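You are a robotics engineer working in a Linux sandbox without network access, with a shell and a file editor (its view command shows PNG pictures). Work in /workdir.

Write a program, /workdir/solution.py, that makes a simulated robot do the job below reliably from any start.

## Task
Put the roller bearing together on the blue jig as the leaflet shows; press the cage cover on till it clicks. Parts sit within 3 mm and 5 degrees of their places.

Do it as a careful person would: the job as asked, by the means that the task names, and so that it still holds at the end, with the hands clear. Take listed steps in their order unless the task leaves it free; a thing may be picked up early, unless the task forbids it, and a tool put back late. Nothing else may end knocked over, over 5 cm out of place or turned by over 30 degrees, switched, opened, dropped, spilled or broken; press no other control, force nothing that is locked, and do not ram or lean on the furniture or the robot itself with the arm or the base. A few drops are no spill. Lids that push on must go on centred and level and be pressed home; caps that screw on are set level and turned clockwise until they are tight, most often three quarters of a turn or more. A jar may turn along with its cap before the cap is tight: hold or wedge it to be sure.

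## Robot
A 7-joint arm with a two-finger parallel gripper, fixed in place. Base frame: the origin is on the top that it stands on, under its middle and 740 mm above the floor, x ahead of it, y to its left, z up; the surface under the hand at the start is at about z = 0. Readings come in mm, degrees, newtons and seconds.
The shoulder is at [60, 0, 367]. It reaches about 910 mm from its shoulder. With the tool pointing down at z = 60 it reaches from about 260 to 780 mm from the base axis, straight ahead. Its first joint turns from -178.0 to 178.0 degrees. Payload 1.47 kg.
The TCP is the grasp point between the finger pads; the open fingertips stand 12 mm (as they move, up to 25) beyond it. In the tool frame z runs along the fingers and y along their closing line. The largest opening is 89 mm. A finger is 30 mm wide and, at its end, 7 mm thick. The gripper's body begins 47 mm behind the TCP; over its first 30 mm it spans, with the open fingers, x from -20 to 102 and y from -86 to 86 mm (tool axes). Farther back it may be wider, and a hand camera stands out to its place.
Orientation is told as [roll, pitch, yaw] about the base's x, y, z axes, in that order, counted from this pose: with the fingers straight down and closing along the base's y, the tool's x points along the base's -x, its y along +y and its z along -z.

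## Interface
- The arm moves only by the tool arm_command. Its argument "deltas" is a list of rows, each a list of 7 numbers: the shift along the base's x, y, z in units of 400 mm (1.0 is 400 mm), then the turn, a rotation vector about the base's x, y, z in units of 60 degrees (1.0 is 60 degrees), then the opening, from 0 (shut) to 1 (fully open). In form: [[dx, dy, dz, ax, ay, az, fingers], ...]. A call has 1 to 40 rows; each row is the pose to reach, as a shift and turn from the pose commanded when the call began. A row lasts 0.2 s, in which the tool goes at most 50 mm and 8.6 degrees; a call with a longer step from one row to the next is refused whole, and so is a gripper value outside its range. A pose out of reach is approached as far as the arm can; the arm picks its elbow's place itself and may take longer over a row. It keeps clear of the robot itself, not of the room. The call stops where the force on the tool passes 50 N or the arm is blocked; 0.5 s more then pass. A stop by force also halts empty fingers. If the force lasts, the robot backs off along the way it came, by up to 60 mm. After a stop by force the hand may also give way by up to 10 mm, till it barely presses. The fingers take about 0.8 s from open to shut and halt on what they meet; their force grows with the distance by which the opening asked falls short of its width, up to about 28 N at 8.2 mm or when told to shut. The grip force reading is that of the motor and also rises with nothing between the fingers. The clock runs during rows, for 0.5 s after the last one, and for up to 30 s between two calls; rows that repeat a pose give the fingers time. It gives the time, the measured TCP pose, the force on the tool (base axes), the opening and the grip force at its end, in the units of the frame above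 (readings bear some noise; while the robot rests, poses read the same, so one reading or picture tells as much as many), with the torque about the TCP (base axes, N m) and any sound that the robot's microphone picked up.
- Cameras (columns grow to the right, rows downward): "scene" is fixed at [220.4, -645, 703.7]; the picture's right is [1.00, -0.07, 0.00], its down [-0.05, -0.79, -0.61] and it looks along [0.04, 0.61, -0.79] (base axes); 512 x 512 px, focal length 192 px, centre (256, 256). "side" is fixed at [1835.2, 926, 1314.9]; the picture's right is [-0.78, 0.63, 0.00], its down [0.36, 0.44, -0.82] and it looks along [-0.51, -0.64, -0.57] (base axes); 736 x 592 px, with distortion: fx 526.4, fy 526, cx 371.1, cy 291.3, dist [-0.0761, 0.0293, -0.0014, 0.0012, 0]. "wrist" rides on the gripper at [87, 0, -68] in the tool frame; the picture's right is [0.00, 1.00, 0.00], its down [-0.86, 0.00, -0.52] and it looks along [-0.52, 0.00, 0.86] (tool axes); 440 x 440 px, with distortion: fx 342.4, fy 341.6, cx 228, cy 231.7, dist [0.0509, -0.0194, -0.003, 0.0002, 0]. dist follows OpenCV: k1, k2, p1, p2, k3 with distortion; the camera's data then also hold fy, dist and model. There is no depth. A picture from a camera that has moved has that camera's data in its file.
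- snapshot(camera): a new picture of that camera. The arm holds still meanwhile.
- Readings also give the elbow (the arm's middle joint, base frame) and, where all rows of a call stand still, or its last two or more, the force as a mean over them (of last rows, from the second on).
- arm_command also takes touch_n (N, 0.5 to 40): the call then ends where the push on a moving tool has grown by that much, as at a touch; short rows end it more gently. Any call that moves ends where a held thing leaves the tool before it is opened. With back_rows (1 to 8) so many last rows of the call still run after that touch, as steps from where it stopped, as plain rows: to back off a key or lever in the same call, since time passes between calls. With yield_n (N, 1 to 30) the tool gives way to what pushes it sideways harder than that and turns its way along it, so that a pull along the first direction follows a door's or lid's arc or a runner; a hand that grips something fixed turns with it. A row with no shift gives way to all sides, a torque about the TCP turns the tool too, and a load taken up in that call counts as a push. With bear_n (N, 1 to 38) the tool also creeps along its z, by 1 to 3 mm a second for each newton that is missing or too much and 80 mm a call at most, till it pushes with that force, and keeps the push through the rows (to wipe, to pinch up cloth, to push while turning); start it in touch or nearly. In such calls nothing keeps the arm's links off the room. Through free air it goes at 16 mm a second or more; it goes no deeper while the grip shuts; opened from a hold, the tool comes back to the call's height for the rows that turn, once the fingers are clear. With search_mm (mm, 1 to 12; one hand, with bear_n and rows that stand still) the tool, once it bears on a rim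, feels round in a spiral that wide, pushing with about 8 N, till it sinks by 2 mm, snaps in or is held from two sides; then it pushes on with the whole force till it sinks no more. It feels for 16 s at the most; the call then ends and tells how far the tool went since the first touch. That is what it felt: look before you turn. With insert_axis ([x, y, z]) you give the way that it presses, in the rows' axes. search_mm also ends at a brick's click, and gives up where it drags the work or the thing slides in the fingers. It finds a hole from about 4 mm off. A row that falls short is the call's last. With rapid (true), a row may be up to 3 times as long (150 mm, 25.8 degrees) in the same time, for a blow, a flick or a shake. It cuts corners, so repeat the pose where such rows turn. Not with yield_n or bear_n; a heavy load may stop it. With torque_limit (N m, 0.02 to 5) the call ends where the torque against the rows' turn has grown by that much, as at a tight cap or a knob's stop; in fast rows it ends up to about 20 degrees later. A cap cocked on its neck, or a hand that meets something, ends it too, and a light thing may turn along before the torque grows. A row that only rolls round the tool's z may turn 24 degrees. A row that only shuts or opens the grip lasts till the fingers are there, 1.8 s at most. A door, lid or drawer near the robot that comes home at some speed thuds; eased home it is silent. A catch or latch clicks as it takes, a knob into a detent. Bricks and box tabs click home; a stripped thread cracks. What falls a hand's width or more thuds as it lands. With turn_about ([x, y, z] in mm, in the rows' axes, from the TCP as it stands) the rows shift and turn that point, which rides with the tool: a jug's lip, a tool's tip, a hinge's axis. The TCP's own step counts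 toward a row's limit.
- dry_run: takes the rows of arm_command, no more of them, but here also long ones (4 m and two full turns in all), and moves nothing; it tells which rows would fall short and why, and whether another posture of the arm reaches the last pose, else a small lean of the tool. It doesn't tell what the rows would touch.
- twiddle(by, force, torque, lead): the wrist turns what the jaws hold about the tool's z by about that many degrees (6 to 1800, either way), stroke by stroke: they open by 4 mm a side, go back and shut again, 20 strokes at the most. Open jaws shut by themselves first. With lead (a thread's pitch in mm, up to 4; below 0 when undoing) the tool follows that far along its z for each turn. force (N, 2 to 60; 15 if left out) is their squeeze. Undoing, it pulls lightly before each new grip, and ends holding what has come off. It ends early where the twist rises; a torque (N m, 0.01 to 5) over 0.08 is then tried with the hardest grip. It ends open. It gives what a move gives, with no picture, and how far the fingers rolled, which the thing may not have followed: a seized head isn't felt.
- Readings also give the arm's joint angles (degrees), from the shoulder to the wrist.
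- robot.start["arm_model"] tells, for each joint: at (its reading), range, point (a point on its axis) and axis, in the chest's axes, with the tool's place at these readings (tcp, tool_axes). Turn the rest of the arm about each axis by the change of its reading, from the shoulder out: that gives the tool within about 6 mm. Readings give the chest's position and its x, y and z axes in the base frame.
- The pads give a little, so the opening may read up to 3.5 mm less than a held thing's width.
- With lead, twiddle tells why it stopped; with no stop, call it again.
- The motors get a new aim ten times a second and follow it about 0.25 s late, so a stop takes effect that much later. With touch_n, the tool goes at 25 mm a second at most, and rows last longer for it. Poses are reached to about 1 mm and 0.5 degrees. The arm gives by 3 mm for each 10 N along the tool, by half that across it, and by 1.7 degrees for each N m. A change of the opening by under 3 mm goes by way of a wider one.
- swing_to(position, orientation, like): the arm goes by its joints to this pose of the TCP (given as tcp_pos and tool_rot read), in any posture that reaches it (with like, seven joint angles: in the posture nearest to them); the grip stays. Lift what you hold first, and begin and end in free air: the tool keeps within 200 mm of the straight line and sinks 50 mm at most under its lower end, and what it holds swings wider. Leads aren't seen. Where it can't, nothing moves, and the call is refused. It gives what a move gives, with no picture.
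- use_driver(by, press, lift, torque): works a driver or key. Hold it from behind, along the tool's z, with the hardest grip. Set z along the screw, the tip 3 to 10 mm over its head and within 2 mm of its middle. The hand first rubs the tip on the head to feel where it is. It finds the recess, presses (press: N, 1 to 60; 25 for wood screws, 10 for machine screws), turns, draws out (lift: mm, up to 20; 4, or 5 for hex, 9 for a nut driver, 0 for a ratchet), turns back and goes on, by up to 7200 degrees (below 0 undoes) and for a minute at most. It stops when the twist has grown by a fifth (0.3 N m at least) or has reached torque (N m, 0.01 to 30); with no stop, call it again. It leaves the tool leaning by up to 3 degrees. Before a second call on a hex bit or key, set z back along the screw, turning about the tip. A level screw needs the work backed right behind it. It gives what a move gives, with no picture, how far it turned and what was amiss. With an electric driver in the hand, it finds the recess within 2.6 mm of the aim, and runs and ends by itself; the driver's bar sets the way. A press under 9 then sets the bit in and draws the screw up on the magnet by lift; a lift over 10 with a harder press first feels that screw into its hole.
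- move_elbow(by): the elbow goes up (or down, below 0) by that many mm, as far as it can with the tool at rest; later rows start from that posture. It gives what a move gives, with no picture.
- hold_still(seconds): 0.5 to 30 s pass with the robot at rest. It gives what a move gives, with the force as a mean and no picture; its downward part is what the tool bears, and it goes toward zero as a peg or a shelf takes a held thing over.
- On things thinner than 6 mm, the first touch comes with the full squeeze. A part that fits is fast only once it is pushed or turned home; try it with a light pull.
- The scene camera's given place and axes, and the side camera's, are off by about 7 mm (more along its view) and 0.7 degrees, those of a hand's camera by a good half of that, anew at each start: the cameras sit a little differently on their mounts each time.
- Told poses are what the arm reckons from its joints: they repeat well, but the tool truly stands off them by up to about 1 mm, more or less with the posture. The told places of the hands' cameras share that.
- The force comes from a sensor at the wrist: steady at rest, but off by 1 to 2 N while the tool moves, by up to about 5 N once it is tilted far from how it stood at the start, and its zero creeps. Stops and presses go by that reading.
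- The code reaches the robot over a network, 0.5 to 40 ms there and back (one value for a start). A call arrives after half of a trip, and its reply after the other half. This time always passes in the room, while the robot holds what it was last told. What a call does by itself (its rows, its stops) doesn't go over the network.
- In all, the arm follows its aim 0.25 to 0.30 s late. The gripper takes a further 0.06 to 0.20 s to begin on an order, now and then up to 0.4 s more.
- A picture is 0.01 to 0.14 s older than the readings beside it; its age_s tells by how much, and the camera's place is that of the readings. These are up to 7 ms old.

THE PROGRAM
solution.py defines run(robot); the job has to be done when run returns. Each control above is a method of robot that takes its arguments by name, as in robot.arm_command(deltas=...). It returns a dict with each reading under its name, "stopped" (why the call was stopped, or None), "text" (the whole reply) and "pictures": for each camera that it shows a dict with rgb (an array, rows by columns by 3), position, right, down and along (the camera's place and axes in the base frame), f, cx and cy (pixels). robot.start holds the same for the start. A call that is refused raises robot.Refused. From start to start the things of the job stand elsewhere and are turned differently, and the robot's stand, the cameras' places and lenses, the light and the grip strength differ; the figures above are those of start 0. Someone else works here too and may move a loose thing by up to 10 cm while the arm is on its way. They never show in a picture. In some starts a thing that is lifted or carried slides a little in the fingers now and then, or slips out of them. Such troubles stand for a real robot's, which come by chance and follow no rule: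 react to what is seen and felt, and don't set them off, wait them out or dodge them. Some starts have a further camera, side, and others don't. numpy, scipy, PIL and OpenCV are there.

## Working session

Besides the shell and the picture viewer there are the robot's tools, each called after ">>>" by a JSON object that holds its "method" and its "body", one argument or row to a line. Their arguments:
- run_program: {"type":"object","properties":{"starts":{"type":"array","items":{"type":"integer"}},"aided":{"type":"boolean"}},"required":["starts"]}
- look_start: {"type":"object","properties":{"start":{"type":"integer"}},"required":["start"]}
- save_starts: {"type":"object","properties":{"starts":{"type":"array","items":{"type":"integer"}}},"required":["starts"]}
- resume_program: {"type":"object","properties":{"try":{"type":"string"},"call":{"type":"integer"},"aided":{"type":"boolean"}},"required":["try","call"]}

Start 0 reads:
t: 0.0
tcp_pos: [295.7, 309.6, 254.4]
tool_rot: [0.0, 0.0, 0.0]
ft_force: [0.0, 0.0, 0.0]
torque: [0.0, 0.0, 0.0]
grip_width: 88.8
grip_force: 0.0
joint angles: [47.0, -9.7, 5.7, 140.1, 1.3, 49.5, -128.2]
elbow: [58.0, 5.0, 665.1]
chest position: [-0.2, -0.2, 367.1]
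chest axes: [[1.0, -0.0002, 0.0], [0.0002, 1.0, 0.0], [0.0, 0.0, 1.0]]
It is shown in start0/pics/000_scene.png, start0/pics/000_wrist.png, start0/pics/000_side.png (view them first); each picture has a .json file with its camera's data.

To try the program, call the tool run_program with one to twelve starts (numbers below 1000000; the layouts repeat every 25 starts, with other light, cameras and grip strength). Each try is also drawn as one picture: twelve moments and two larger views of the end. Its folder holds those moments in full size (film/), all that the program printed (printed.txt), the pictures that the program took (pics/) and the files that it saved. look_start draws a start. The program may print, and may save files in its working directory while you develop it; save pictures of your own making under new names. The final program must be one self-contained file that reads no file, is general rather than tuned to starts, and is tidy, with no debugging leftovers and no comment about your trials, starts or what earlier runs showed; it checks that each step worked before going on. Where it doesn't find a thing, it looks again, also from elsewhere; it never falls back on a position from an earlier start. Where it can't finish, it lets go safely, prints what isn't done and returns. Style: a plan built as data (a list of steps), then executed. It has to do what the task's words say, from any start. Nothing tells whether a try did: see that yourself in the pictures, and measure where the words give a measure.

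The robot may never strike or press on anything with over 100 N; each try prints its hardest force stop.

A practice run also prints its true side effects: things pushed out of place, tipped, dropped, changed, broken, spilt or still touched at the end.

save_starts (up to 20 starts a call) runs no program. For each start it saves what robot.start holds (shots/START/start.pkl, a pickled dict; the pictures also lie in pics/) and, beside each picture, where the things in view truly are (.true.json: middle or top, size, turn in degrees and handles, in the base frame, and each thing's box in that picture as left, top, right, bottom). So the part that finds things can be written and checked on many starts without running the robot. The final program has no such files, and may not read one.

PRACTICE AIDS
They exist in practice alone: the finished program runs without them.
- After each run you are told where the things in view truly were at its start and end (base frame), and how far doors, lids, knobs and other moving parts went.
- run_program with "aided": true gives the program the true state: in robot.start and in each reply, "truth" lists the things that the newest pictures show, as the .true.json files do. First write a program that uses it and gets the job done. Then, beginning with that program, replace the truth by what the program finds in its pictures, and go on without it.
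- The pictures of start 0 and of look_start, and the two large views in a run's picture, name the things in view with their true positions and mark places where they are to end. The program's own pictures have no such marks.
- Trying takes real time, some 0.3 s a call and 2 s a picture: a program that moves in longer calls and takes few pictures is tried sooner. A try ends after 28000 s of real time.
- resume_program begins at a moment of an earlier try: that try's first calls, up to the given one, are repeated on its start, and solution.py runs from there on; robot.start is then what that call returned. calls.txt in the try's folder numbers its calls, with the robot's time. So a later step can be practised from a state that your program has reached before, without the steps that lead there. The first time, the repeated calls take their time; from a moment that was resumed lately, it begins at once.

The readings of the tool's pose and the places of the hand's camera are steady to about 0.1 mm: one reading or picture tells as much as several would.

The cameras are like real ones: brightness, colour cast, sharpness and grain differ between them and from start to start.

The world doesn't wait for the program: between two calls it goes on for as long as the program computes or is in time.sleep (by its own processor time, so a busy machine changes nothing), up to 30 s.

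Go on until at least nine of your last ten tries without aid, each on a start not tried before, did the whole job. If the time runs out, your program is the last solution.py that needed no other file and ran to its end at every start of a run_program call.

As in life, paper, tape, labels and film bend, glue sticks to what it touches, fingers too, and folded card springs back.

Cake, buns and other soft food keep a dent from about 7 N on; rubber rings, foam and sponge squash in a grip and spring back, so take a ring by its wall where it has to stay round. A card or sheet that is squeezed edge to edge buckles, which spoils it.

```bash
cd /workdir; ls -laR . | head -50; for f in start0/pics/*.json; do echo $f; cat $f; echo; done; nproc; free -g; python3 -V
```

```text
.:
total 16
drwxr-xr-x  4 agent agent 4096 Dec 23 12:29 .
drwxr-xr-x 22 root  root  4096 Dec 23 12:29 ..
drwxr-xr-x  2 agent agent 4096 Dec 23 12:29 pics
drwxr-xr-x  3 agent agent 4096 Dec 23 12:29 start0

./pics:
total 8
drwxr-xr-x 2 agent agent 4096 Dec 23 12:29 .
drwxr-xr-x 4 agent agent 4096 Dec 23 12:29 ..

./start0:
total 12
drwxr-xr-x 3 agent agent 4096 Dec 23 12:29 .
drwxr-xr-x 4 agent agent 4096 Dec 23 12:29 ..
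drwxr-xr-x 2 agent agent 4096 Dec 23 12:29 pics

./start0/pics:
total 1236
drwxr-xr-x 2 agent agent   4096 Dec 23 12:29 .
drwxr-xr-x 3 agent agent   4096 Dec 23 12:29 ..
-rw-r--r-- 1 agent agent    195 Jan  1  1970 000_scene.json
-rw-r--r-- 1 agent agent 372910 Jan  1  1970 000_scene.png
-rw-r--r-- 1 agent agent    275 Jan  1  1970 000_side.json
-rw-r--r-- 1 agent agent 586798 Jan  1  1970 000_side.png
-rw-r--r-- 1 agent agent    271 Jan  1  1970 000_wrist.json
-rw-r--r-- 1 agent agent 276105 Jan  1  1970 000_wrist.png
start0/pics/000_scene.json
{"position": [220.4, -645.0, 703.7], "right": [0.9977, -0.0681, 0.0], "down": [-0.054, -0.7912, -0.6091], "along": [0.0415, 0.6077, -0.7931], "f": 191.6, "cx": 256.0, "cy": 256.0, "age_s": 0.039}
start0/pics/000_side.json
{"position": [1835.2, 926.0, 1314.9], "right": [-0.7803, 0.6254, 0.0], "down": [0.3555, 0.4435, -0.8228], "along": [-0.5146, -0.642, -0.5684], "f": 526.4, "cx": 371.1, "cy": 291.3, "fy": 526.0, "dist": [-0.0761, 0.0293, -0.0014, 0.0012, 0], "model": "radial", "age_s": 0.023}
start0/pics/000_wrist.json
{"position": [210.0, 309.4, 322.5], "right": [0.0012, 1.0, -0.0017], "down": [0.8559, -0.0001, 0.5172], "along": [0.5172, -0.002, -0.8559], "f": 342.4, "cx": 228.0, "cy": 231.7, "fy": 341.6, "dist": [0.0509, -0.0194, -0.003, 0.0002, 0], "model": "radial", "age_s": 0.032}
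2
               total        used        free      shared  buff/cache   available
Mem:               3           0           3           0           0           3
Swap:              0           0           0
Python 3.13.15
```

View /workdir/start0/pics/000_scene.png

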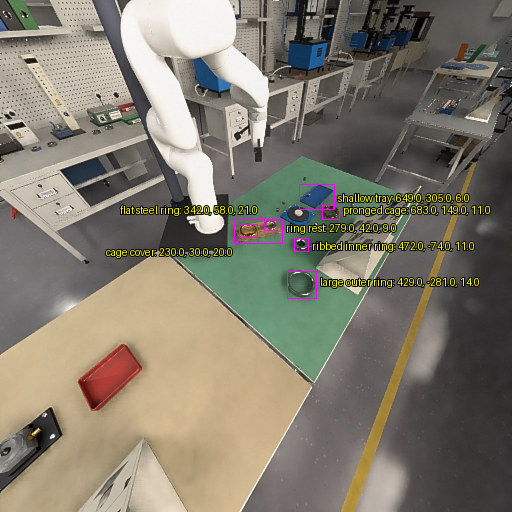

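View /workdir/start0/pics/000_wrist.png

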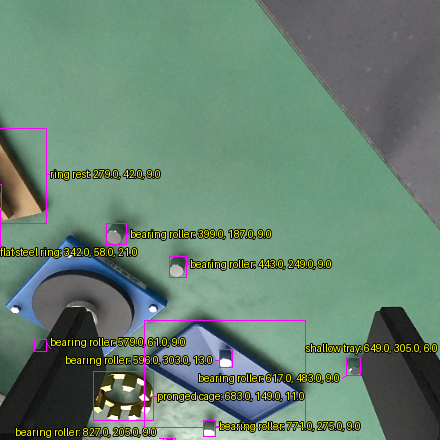

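View /workdir/start0/pics/000_side.png

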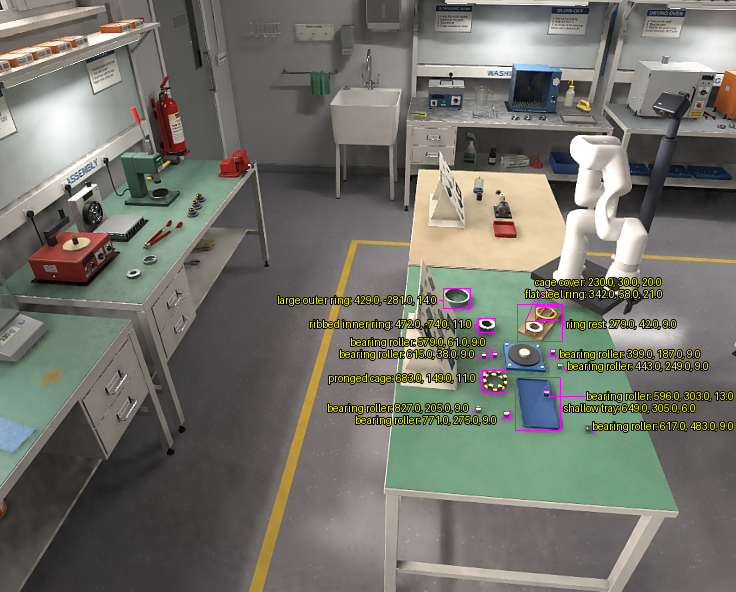

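>>> {"method": "save_starts", "body": {
  "starts": [0,1,2,3,4,5,6,7,8,9,10,11,12,13,14,15,16,17,18,19]
}}

```text
shots/0: start.pkl, pics/000_scene.true.json, pics/000_wrist.true.json, pics/000_side.true.json
shots/1: start.pkl, pics/000_scene.true.json, pics/000_wrist.true.json, pics/000_side.true.json
shots/2: start.pkl, pics/000_scene.true.json, pics/000_wrist.true.json, pics/000_side.true.json
shots/3: start.pkl, pics/000_scene.true.json, pics/000_wrist.true.json, pics/000_side.true.json
shots/4: start.pkl, pics/000_scene.true.json, pics/000_wrist.true.json, pics/000_side.true.json
shots/5: start.pkl, pics/000_scene.true.json, pics/000_wrist.true.json, pics/000_side.true.json
shots/6: start.pkl, pics/000_scene.true.json, pics/000_wrist.true.json, pics/000_side.true.json
shots/7: start.pkl, pics/000_scene.true.json, pics/000_wrist.true.json, pics/000_side.true.json
shots/8: start.pkl, pics/000_scene.true.json, pics/000_wrist.true.json, pics/000_side.true.json
shots/9: start.pkl, pics/000_scene.true.json, pics/000_wrist.true.json, pics/000_side.true.json
shots/10: start.pkl, pics/000_scene.true.json, pics/000_wrist.true.json, pics/000_side.true.json
shots/11: start.pkl, pics/000_scene.true.json, pics/000_wrist.true.json, pics/000_side.true.json
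shots/12: start.pkl, pics/000_scene.true.json, pics/000_wrist.true.json, pics/000_side.true.json
shots/13: start.pkl, pics/000_scene.true.json, pics/000_wrist.true.json, pics/000_side.true.json
shots/14: start.pkl, pics/000_scene.true.json, pics/000_wrist.true.json, pics/000_side.true.json
shots/15: start.pkl, pics/000_scene.true.json, pics/000_wrist.true.json, pics/000_side.true.json
shots/16: start.pkl, pics/000_scene.true.json, pics/000_wrist.true.json, pics/000_side.true.json
shots/17: start.pkl, pics/000_scene.true.json, pics/000_wrist.true.json, pics/000_side.true.json
shots/18: start.pkl, pics/000_scene.true.json, pics/000_wrist.true.json, pics/000_side.true.json
shots/19: start.pkl, pics/000_scene.true.json, pics/000_wrist.true.json, pics/000_side.true.json
```

>>> {"method": "save_starts", "body": {
  "starts": [20,21,22,23,24]
}}

```text
shots/20: start.pkl, pics/000_scene.true.json, pics/000_wrist.true.json, pics/000_side.true.json
shots/21: start.pkl, pics/000_scene.true.json, pics/000_wrist.true.json, pics/000_side.true.json
shots/22: start.pkl, pics/000_scene.true.json, pics/000_wrist.true.json, pics/000_side.true.json
shots/23: start.pkl, pics/000_scene.true.json, pics/000_wrist.true.json, pics/000_side.true.json
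shots/24: start.pkl, pics/000_scene.true.json, pics/000_wrist.true.json, pics/000_side.true.json
```

```bash
cd /workdir; ls -R shots/0; cat shots/0/pics/000_side.true.json; echo; cat shots/0/pics/000_wrist.true.json; echo; python3 -c "
import pickle
d=pickle.load(open('shots/0/start.pkl','rb'))
for k,v in d.items():
    if k=='pictures':
        for c,p in v.items():
            print(c,{a:(b if a!='rgb' else b.shape) for a,b in p.items()})
    else: print(k,repr(v))
"
```

```text
shots/0:
pics
start.pkl

shots/0/pics:
000_scene.json
000_scene.png
000_scene.true.json
000_side.json
000_side.png
000_side.true.json
000_wrist.json
000_wrist.png
000_wrist.true.json
{"time_s": 0.0, "things": [{"name": "flat steel ring", "centre": [342.0, 58.0, 21.0], "size": [65.0, 65.0, 5.0], "yaw": -166.0, "tilt": 0, "foot_top_z": [18.0, 23.0], "box": [525, 321, 543, 333]}, {"name": "pronged cage", "centre": [683.0, 149.0, 11.0], "size": [87.0, 87.0, 22.0], "yaw": 43.0, "tilt": 0, "foot_top_z": [0.0, 22.0], "box": [482, 370, 507, 392]}, {"name": "ribbed inner ring", "centre": [472.0, -74.0, 11.0], "size": [65.0, 65.0, 22.0], "yaw": -85.0, "tilt": 0, "foot_top_z": [0.0, 22.0], "box": [478, 318, 495, 332]}, {"name": "large outer ring", "centre": [429.0, -281.0, 14.0], "size": [110.0, 110.0, 27.0], "yaw": -41.0, "tilt": 0, "foot_top_z": [0.0, 27.0], "box": [443, 288, 470, 308]}, {"name": "bearing roller", "centre": [443.0, 249.0, 9.0], "size": [18.0, 18.0, 17.0], "yaw": 141.0, "tilt": 0, "foot_top_z": [0.0, 17.0], "box": [557, 363, 563, 369]}, {"name": "bearing roller", "centre": [617.0, 483.0, 9.0], "size": [18.0, 18.0, 17.0], "yaw": 20.0, "tilt": 0, "foot_top_z": [0.0, 17.0], "box": [585, 425, 592, 433]}, {"name": "bearing roller", "centre": [399.0, 187.0, 9.0], "size": [18.0, 18.0, 17.0],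 "yaw": 133.0, "tilt": 0, "foot_top_z": [0.0, 17.0], "box": [550, 349, 555, 356]}, {"name": "bearing roller", "centre": [615.0, 38.0, 9.0], "size": [18.0, 18.0, 17.0], "yaw": -5.0, "tilt": 0, "foot_top_z": [0.0, 17.0], "box": [481, 353, 486, 359]}, {"name": "bearing roller", "centre": [827.0, 205.0, 9.0], "size": [18.0, 18.0, 17.0], "yaw": 84.0, "tilt": 0, "foot_top_z": [0.0, 17.0], "box": [475, 407, 481, 413]}, {"name": "bearing roller", "centre": [771.0, 275.0, 9.0], "size": [18.0, 18.0, 17.0], "yaw": -79.0, "tilt": 0, "foot_top_z": [0.0, 17.0], "box": [503, 411, 510, 418]}, {"name": "bearing roller", "centre": [579.0, 61.0, 9.0], "size": [18.0, 18.0, 17.0], "yaw": 32.0, "tilt": 0, "foot_top_z": [0.0, 17.0], "box": [492, 352, 497, 359]}, {"name": "bearing roller", "centre": [596.0, 303.0, 13.0], "size": [18.0, 18.0, 17.0], "yaw": 133.0, "tilt": 0, "foot_top_z": [4.0, 21.0], "box": [543, 390, 549, 397]}, {"name": "cage cover", "centre": [230.0, 30.0, 20.0], "size": [87.0, 87.0, 5.0], "yaw": -166.0, "tilt": 0, "foot_top_z": [18.0, 23.0], "box": [535, 306, 557, 320]}, {"name": "ring rest", "centre": [279.0, 42.0, 9.0], "size": [220.0, 100.0, 18.0], "yaw": -166.0, "tilt": 0, "foot_top_z": [0.0, 18.0], "box": [517, 304, 562, 341]}, {"name": "shallow tray", "centre": [649.0, 305.0, 6.0], "size": [220.0, 115.0, 11.0], "yaw": -135.0, "tilt": 0, "foot_top_z": [0.0, 11.0], "box": [515, 377, 560, 430]}]}
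{"time_s": 0.0, "things": [{"name": "flat steel ring", "centre": [342.0, 58.0, 21.0], "size": [65.0, 65.0, 5.0], "yaw": -166.0, "tilt": 0, "foot_top_z": [18.0, 23.0], "box": [-3, 184, 1, 210]}, {"name": "pronged cage", "centre": [683.0, 149.0, 11.0], "size": [87.0, 87.0, 22.0], "yaw": 43.0, "tilt": 0, "foot_top_z": [0.0, 22.0], "box": [93, 371, 153, 420]}, {"name": "ribbed inner ring", "centre": [472.0, -74.0, 11.0], "size": [65.0, 65.0, 22.0], "yaw": -85.0, "tilt": 0, "foot_top_z": [0.0, 22.0]}, {"name": "large outer ring", "centre": [429.0, -281.0, 14.0], "size": [110.0, 110.0, 27.0], "yaw": -41.0, "tilt": 0, "foot_top_z": [0.0, 27.0]}, {"name": "bearing roller", "centre": [443.0, 249.0, 9.0], "size": [18.0, 18.0, 17.0], "yaw": 141.0, "tilt": 0, "foot_top_z": [0.0, 17.0], "box": [169, 256, 186, 277]}, {"name": "bearing roller", "centre": [617.0, 483.0, 9.0], "size": [18.0, 18.0, 17.0], "yaw": 20.0, "tilt": 0, "foot_top_z": [0.0, 17.0], "box": [346, 357, 360, 375]}, {"name": "bearing roller", "centre": [399.0, 187.0, 9.0], "size": [18.0, 18.0, 17.0], "yaw": 133.0, "tilt": 0, "foot_top_z": [0.0, 17.0], "box": [106, 223, 126, 244]}, {"name": "bearing roller", "centre": [615.0, 38.0, 9.0], "size": [18.0, 18.0, 17.0], "yaw": -5.0, "tilt": 0, "foot_top_z": [0.0, 17.0]}, {"name": "bearing roller", "centre": [827.0, 205.0, 9.0], "size": [18.0, 18.0, 17.0], "yaw": 84.0, "tilt": 0, "foot_top_z": [0.0, 17.0], "box": [163, 438, 175, 454]}, {"name": "bearing roller", "centre": [771.0, 275.0, 9.0], "size": [18.0, 18.0, 17.0], "yaw": -79.0, "tilt": 0, "foot_top_z": [0.0, 17.0], "box": [203, 420, 215, 436]}, {"name": "bearing roller", "centre": [579.0, 61.0, 9.0], "size": [18.0, 18.0, 17.0], "yaw": 32.0, "tilt": 0, "foot_top_z": [0.0, 17.0], "box": [34, 339, 46, 351]}, {"name": "bearing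 roller", "centre": [596.0, 303.0, 13.0], "size": [18.0, 18.0, 17.0], "yaw": 133.0, "tilt": 0, "foot_top_z": [4.0, 21.0], "box": [219, 349, 232, 367]}, {"name": "cage cover", "centre": [230.0, 30.0, 20.0], "size": [87.0, 87.0, 5.0], "yaw": -166.0, "tilt": 0, "foot_top_z": [18.0, 23.0]}, {"name": "ring rest", "centre": [279.0, 42.0, 9.0], "size": [220.0, 100.0, 18.0], "yaw": -166.0, "tilt": 0, "foot_top_z": [0.0, 18.0], "box": [-4, 128, 46, 223]}, {"name": "shallow tray", "centre": [649.0, 305.0, 6.0], "size": [220.0, 115.0, 11.0], "yaw": -135.0, "tilt": 0, "foot_top_z": [0.0, 11.0], "box": [144, 320, 305, 427]}]}
stopped None
text 't: 0.0\ntcp_pos: [295.7, 309.6, 254.4]\ntool_rot: [0.0, 0.0, 0.0]\nft_force: [0.0, 0.0, 0.0]\ntorque: [0.0, 0.0, 0.0]\ngrip_width: 88.8\ngrip_force: 0.0\njoint angles: [47.0, -9.7, 5.7, 140.1, 1.3, 49.5, -128.2]\nelbow: [58.0, 5.0, 665.1]\nchest position: [-0.2, -0.2, 367.1]\nchest axes: [[1.0, -0.0002, 0.0], [0.0002, 1.0, 0.0], [0.0, 0.0, 1.0]]'
t 0.0
tcp_pos [295.7, 309.6, 254.4]
tool_rot [0.0, 0.0, 0.0]
ft_force [0.0, 0.0, 0.0]
torque [0.0, 0.0, 0.0]
grip_width 88.8
grip_force 0.0
joint angles [47.0, -9.7, 5.7, 140.1, 1.3, 49.5, -128.2]
elbow [58.0, 5.0, 665.1]
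chest position [-0.2, -0.2, 367.1]
chest axes [[1.0, -0.0002, 0.0], [0.0002, 1.0, 0.0], [0.0, 0.0, 1.0]]
scene {'position': array([ 220.4, -645. ,  703.7]), 'right': array([ 0.9977, -0.0681,  0.    ]), 'down': array([-0.054 , -0.7912, -0.6091]), 'along': array([ 0.0415,  0.6077, -0.7931]), 'f': 191.6, 'cx': 256.0, 'cy': 256.0, 'age_s': 0.039, 'rgb': (512, 512, 3)}
wrist {'position': array([210. , 309.4, 322.5]), 'right': array([ 0.0012,  1.    , -0.0017]), 'down': array([ 8.559e-01, -1.000e-04,  5.172e-01]), 'along': array([ 0.5172, -0.002 , -0.8559]), 'f': 342.4, 'cx': 228.0, 'cy': 231.7, 'fy': 341.6, 'dist': array([ 0.0509, -0.0194, -0.003 ,  0.0002,  0.    ]), 'model': 'radial', 'age_s': 0.032, 'rgb': (440, 440, 3)}
side {'position': array([1835.2,  926. , 1314.9]), 'right': array([-0.7803,  0.6254,  0.    ]), 'down': array([ 0.3555,  0.4435, -0.8228]), 'along': array([-0.5146, -0.642 , -0.5684]), 'f': 526.4, 'cx': 371.1, 'cy': 291.3, 'fy': 526.0, 'dist': array([-0.0761,  0.0293, -0.0014,  0.0012,  0.    ]), 'model': 'radial', 'age_s': 0.023, 'rgb': (592, 736, 3)}
arm_model {'at': [46.99, -9.71, 5.67, 140.14, 1.25, 49.55, -128.22], 'range': [[-175.0, 175.0], [-116.0, 118.0], [-175.0, 175.0], [-3.0, 181.0], [-175.0, 175.0], [-95.0, 178.0], [-175.0, 175.0]], 'point': [[60.0, 0.0, 0.0], [60.0, 0.0, 0.0], [26.3, -36.1, 288.8], [57.6, 5.1, 297.6], [248.7, 250.3, 134.3], [248.7, 250.3, 134.3], [295.7, 309.9, 37.3]], 'axis': [[0.0, 0.0, 1.0], [-0.7312, 0.6822, 0.0], [-0.115, -0.1233, 0.9857], [-0.794, 0.6076, -0.0166], [0.4709, 0.5975, -0.6491], [-0.7854, 0.619, 0.0], [-0.0002, -0.0002, -1.0]], 'slides': [False, False, False, False, False, False, False], 'tcp': [295.7, 309.9, -112.5], 'tool_axes': [[-1.0, 0.0004, 0.0002], [0.0004, 1.0, -0.0002], [-0.0002, -0.0002, -1.0]]}
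```

```bash
cd /workdir; cat > summ.py <<'E'
import json,pickle,glob,numpy as np
for s in range(25):
    d=pickle.load(open(f'shots/{s}/start.pkl','rb'))
    th=[]
    for c in ['side','scene','wrist']:
        try:
            for t in json.load(open(f'shots/{s}/pics/000_{c}.true.json'))['things']:
                if not any(u['name']==t['name'] and u['centre']==t['centre'] for u in th): th.append(t)
        except Exception as e: print('no',c)
    print('==',s,d['tcp_pos'],d['tool_rot'],d['joint angles'],d['chest position'], 'scene',d['scene']['position'],d['scene']['rgb'].shape,d['scene']['f'],'wrist',d['wrist']['rgb'].shape,d['wrist']['f'], 'side' in d)
    for t in th:
        if t['name']!='bearing roller': print('  ',t['name'],t['centre'],t['size'],t['yaw'],t['tilt'],t['foot_top_z'])
    r=[t for t in th if t['name']=='bearing roller']
    print('   rollers',len(r),r[0]['size'],[tuple(int(x) for x in t['centre'])+((t['tilt'],) if t['tilt'] else ()) for t in r])
E
python3 summ.py
```

```text
Traceback (most recent call last):
  File "/workdir/summ.py", line 10, in <module>
    print('==',s,d['tcp_pos'],d['tool_rot'],d['joint angles'],d['chest position'], 'scene',d['scene']['position'],d['scene']['rgb'].shape,d['scene']['f'],'wrist',d['wrist']['rgb'].shape,d['wrist']['f'], 'side' in d)
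                                                                                           ~^^^^^^^^^
KeyError: 'scene'
```

```bash
cd /workdir; python3 -c "
import pickle
d=pickle.load(open('shots/0/start.pkl','rb'))
print(d.keys())"; sed -i "s/d\['scene'\]/d['pictures']['scene']/g; s/d\['wrist'\]/d['pictures']['wrist']/g; s/'side' in d)/'side' in d['pictures'])/" summ.py; python3 summ.py
```

```text
dict_keys(['stopped', 'text', 't', 'tcp_pos', 'tool_rot', 'ft_force', 'torque', 'grip_width', 'grip_force', 'joint angles', 'elbow', 'chest position', 'chest axes', 'pictures', 'arm_model'])
== 0 [295.7, 309.6, 254.4] [0.0, 0.0, 0.0] [47.0, -9.7, 5.7, 140.1, 1.3, 49.5, -128.2] [-0.2, -0.2, 367.1] scene [ 220.4 -645.   703.7] (512, 512, 3) 191.6 wrist (440, 440, 3) 342.4 True
   flat steel ring [342.0, 58.0, 21.0] [65.0, 65.0, 5.0] -166.0 0 [18.0, 23.0]
   pronged cage [683.0, 149.0, 11.0] [87.0, 87.0, 22.0] 43.0 0 [0.0, 22.0]
   ribbed inner ring [472.0, -74.0, 11.0] [65.0, 65.0, 22.0] -85.0 0 [0.0, 22.0]
   large outer ring [429.0, -281.0, 14.0] [110.0, 110.0, 27.0] -41.0 0 [0.0, 27.0]
   cage cover [230.0, 30.0, 20.0] [87.0, 87.0, 5.0] -166.0 0 [18.0, 23.0]
   ring rest [279.0, 42.0, 9.0] [220.0, 100.0, 18.0] -166.0 0 [0.0, 18.0]
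   shallow tray [649.0, 305.0, 6.0] [220.0, 115.0, 11.0] -135.0 0 [0.0, 11.0]
   rollers 8 [18.0, 18.0, 17.0] [(443, 249, 9), (617, 483, 9), (399, 187, 9), (615, 38, 9), (827, 205, 9), (771, 275, 9), (579, 61, 9), (596, 303, 13)]
== 1 [449.7, -109.4, 274.4] [-0.1, 0.0, 0.0] [-104.8, -54.3, 74.2, 131.0, 53.0, 77.4, 123.3] [-0.0, -0.1, 367.1] scene [2366.8 -610.5 1434.2] (512, 512, 3) 306.7 wrist (440, 440, 3) 342.4 True
   flat steel ring [614.0, -258.0, 21.0] [65.0, 65.0, 5.0] 1.0 0 [18.0, 23.0]
   pronged cage [325.0, -104.0, 11.0] [87.0, 87.0, 22.0] -83.0 0 [0.0, 22.0]
   ribbed inner ring [458.0, -386.0, 11.0] [65.0, 65.0, 22.0] 164.0 0 [0.0, 22.0]
   large outer ring [672.0, -107.0, 14.0] [110.0, 110.0, 27.0] -66.0 0 [0.0, 27.0]
   cage cover [729.0, -256.0, 20.0] [87.0, 87.0, 5.0] 1.0 0 [18.0, 23.0]
   leaflet [453.0, 92.0, 133.0] [420.0, 193.0, 265.0] -2.0 0 [0.0, 265.0]
   ring rest [679.0, -257.0, 9.0] [220.0, 100.0, 18.0] 1.0 0 [0.0, 18.0]
   shallow tray [201.0, -259.0, 6.0] [220.0, 115.0, 11.0] -3.0 0 [0.0, 11.0]
   rollers 2 [18.0, 18.0, 17.0] [(410, -123, 9), (509, -126, 9)]
== 2 [396.6, 139.6, 356.1] [0.0, 0.0, 0.0] [72.4, -30.1, -42.0, 132.5, -20.7, 72.0, -138.9] [0.1, -0.1, 367.1] scene [ 215.9 -514.3 1412.3] (512, 512, 3) 335.4 wrist (440, 440, 3) 342.4 True
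   flat steel ring [667.0, 232.0, 21.0] [65.0, 65.0, 5.0] 37.0 0 [18.0, 23.0]
   pronged cage [416.0, 217.0, 11.0] [87.0, 87.0, 22.0] 134.0 0 [0.0, 22.0]
   ribbed inner ring [535.0, 351.0, 11.0] [65.0, 65.0, 22.0] -157.0 0 [0.0, 22.0]
   large outer ring [672.0, 459.0, 14.0] [110.0, 110.0, 27.0] 49.0 0 [0.0, 27.0]
   cage cover [759.0, 301.0, 20.0] [87.0, 87.0, 5.0] 37.0 0 [18.0, 23.0]
   leaflet [288.0, 346.0, 133.0] [420.0, 193.0, 265.0] 48.0 0 [0.0, 265.0]
   shallow tray [376.0, -58.0, 6.0] [220.0, 115.0, 11.0] 45.0 0 [0.0, 11.0]
   rollers 8 [18.0, 18.0, 17.0] [(234, 90, 9), (607, 43, 9), (294, 8, 9), (632, -41, 9), (325, 115, 9), (452, -249, 9), (402, -95, 13), (318, -20, 9)]
== 3 [519.8, 13.0, 251.0] [0.0, 0.0, -0.1] [-78.0, 32.7, 87.3, 123.7, -38.3, 60.7, -150.2] [-0.0, 0.0, 367.2] scene [-670.7 1087.2 1494.7] (512, 512, 3) 307.3 wrist (440, 440, 3) 342.4 True
   flat steel ring [563.0, 77.0, 21.0] [65.0, 65.0, 5.0] 18.0 0 [18.0, 23.0]
   pronged cage [225.0, 355.0, 11.0] [87.0, 87.0, 22.0] -122.0 0 [0.0, 22.0]
   ribbed inner ring [502.0, 358.0, 11.0] [65.0, 65.0, 22.0] -130.0 0 [0.0, 22.0]
   large outer ring [699.0, 402.0, 14.0] [110.0, 110.0, 27.0] 96.0 0 [0.0, 27.0]
   cage cover [672.0, 113.0, 20.0] [87.0, 87.0, 5.0] 18.0 0 [18.0, 23.0]
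   ring rest [624.0, 98.0, 9.0] [220.0, 100.0, 18.0] 18.0 0 [0.0, 18.0]Traceback (most recent call last):
  File "/workdir/summ.py", line 14, in <module>
    print('   rollers',len(r),r[0]['size'],[tuple(int(x) for x in t['centre'])+((t['tilt'],) if t['tilt'] else ()) for t in r])
                              ~^^^
IndexError: list index out of range
```

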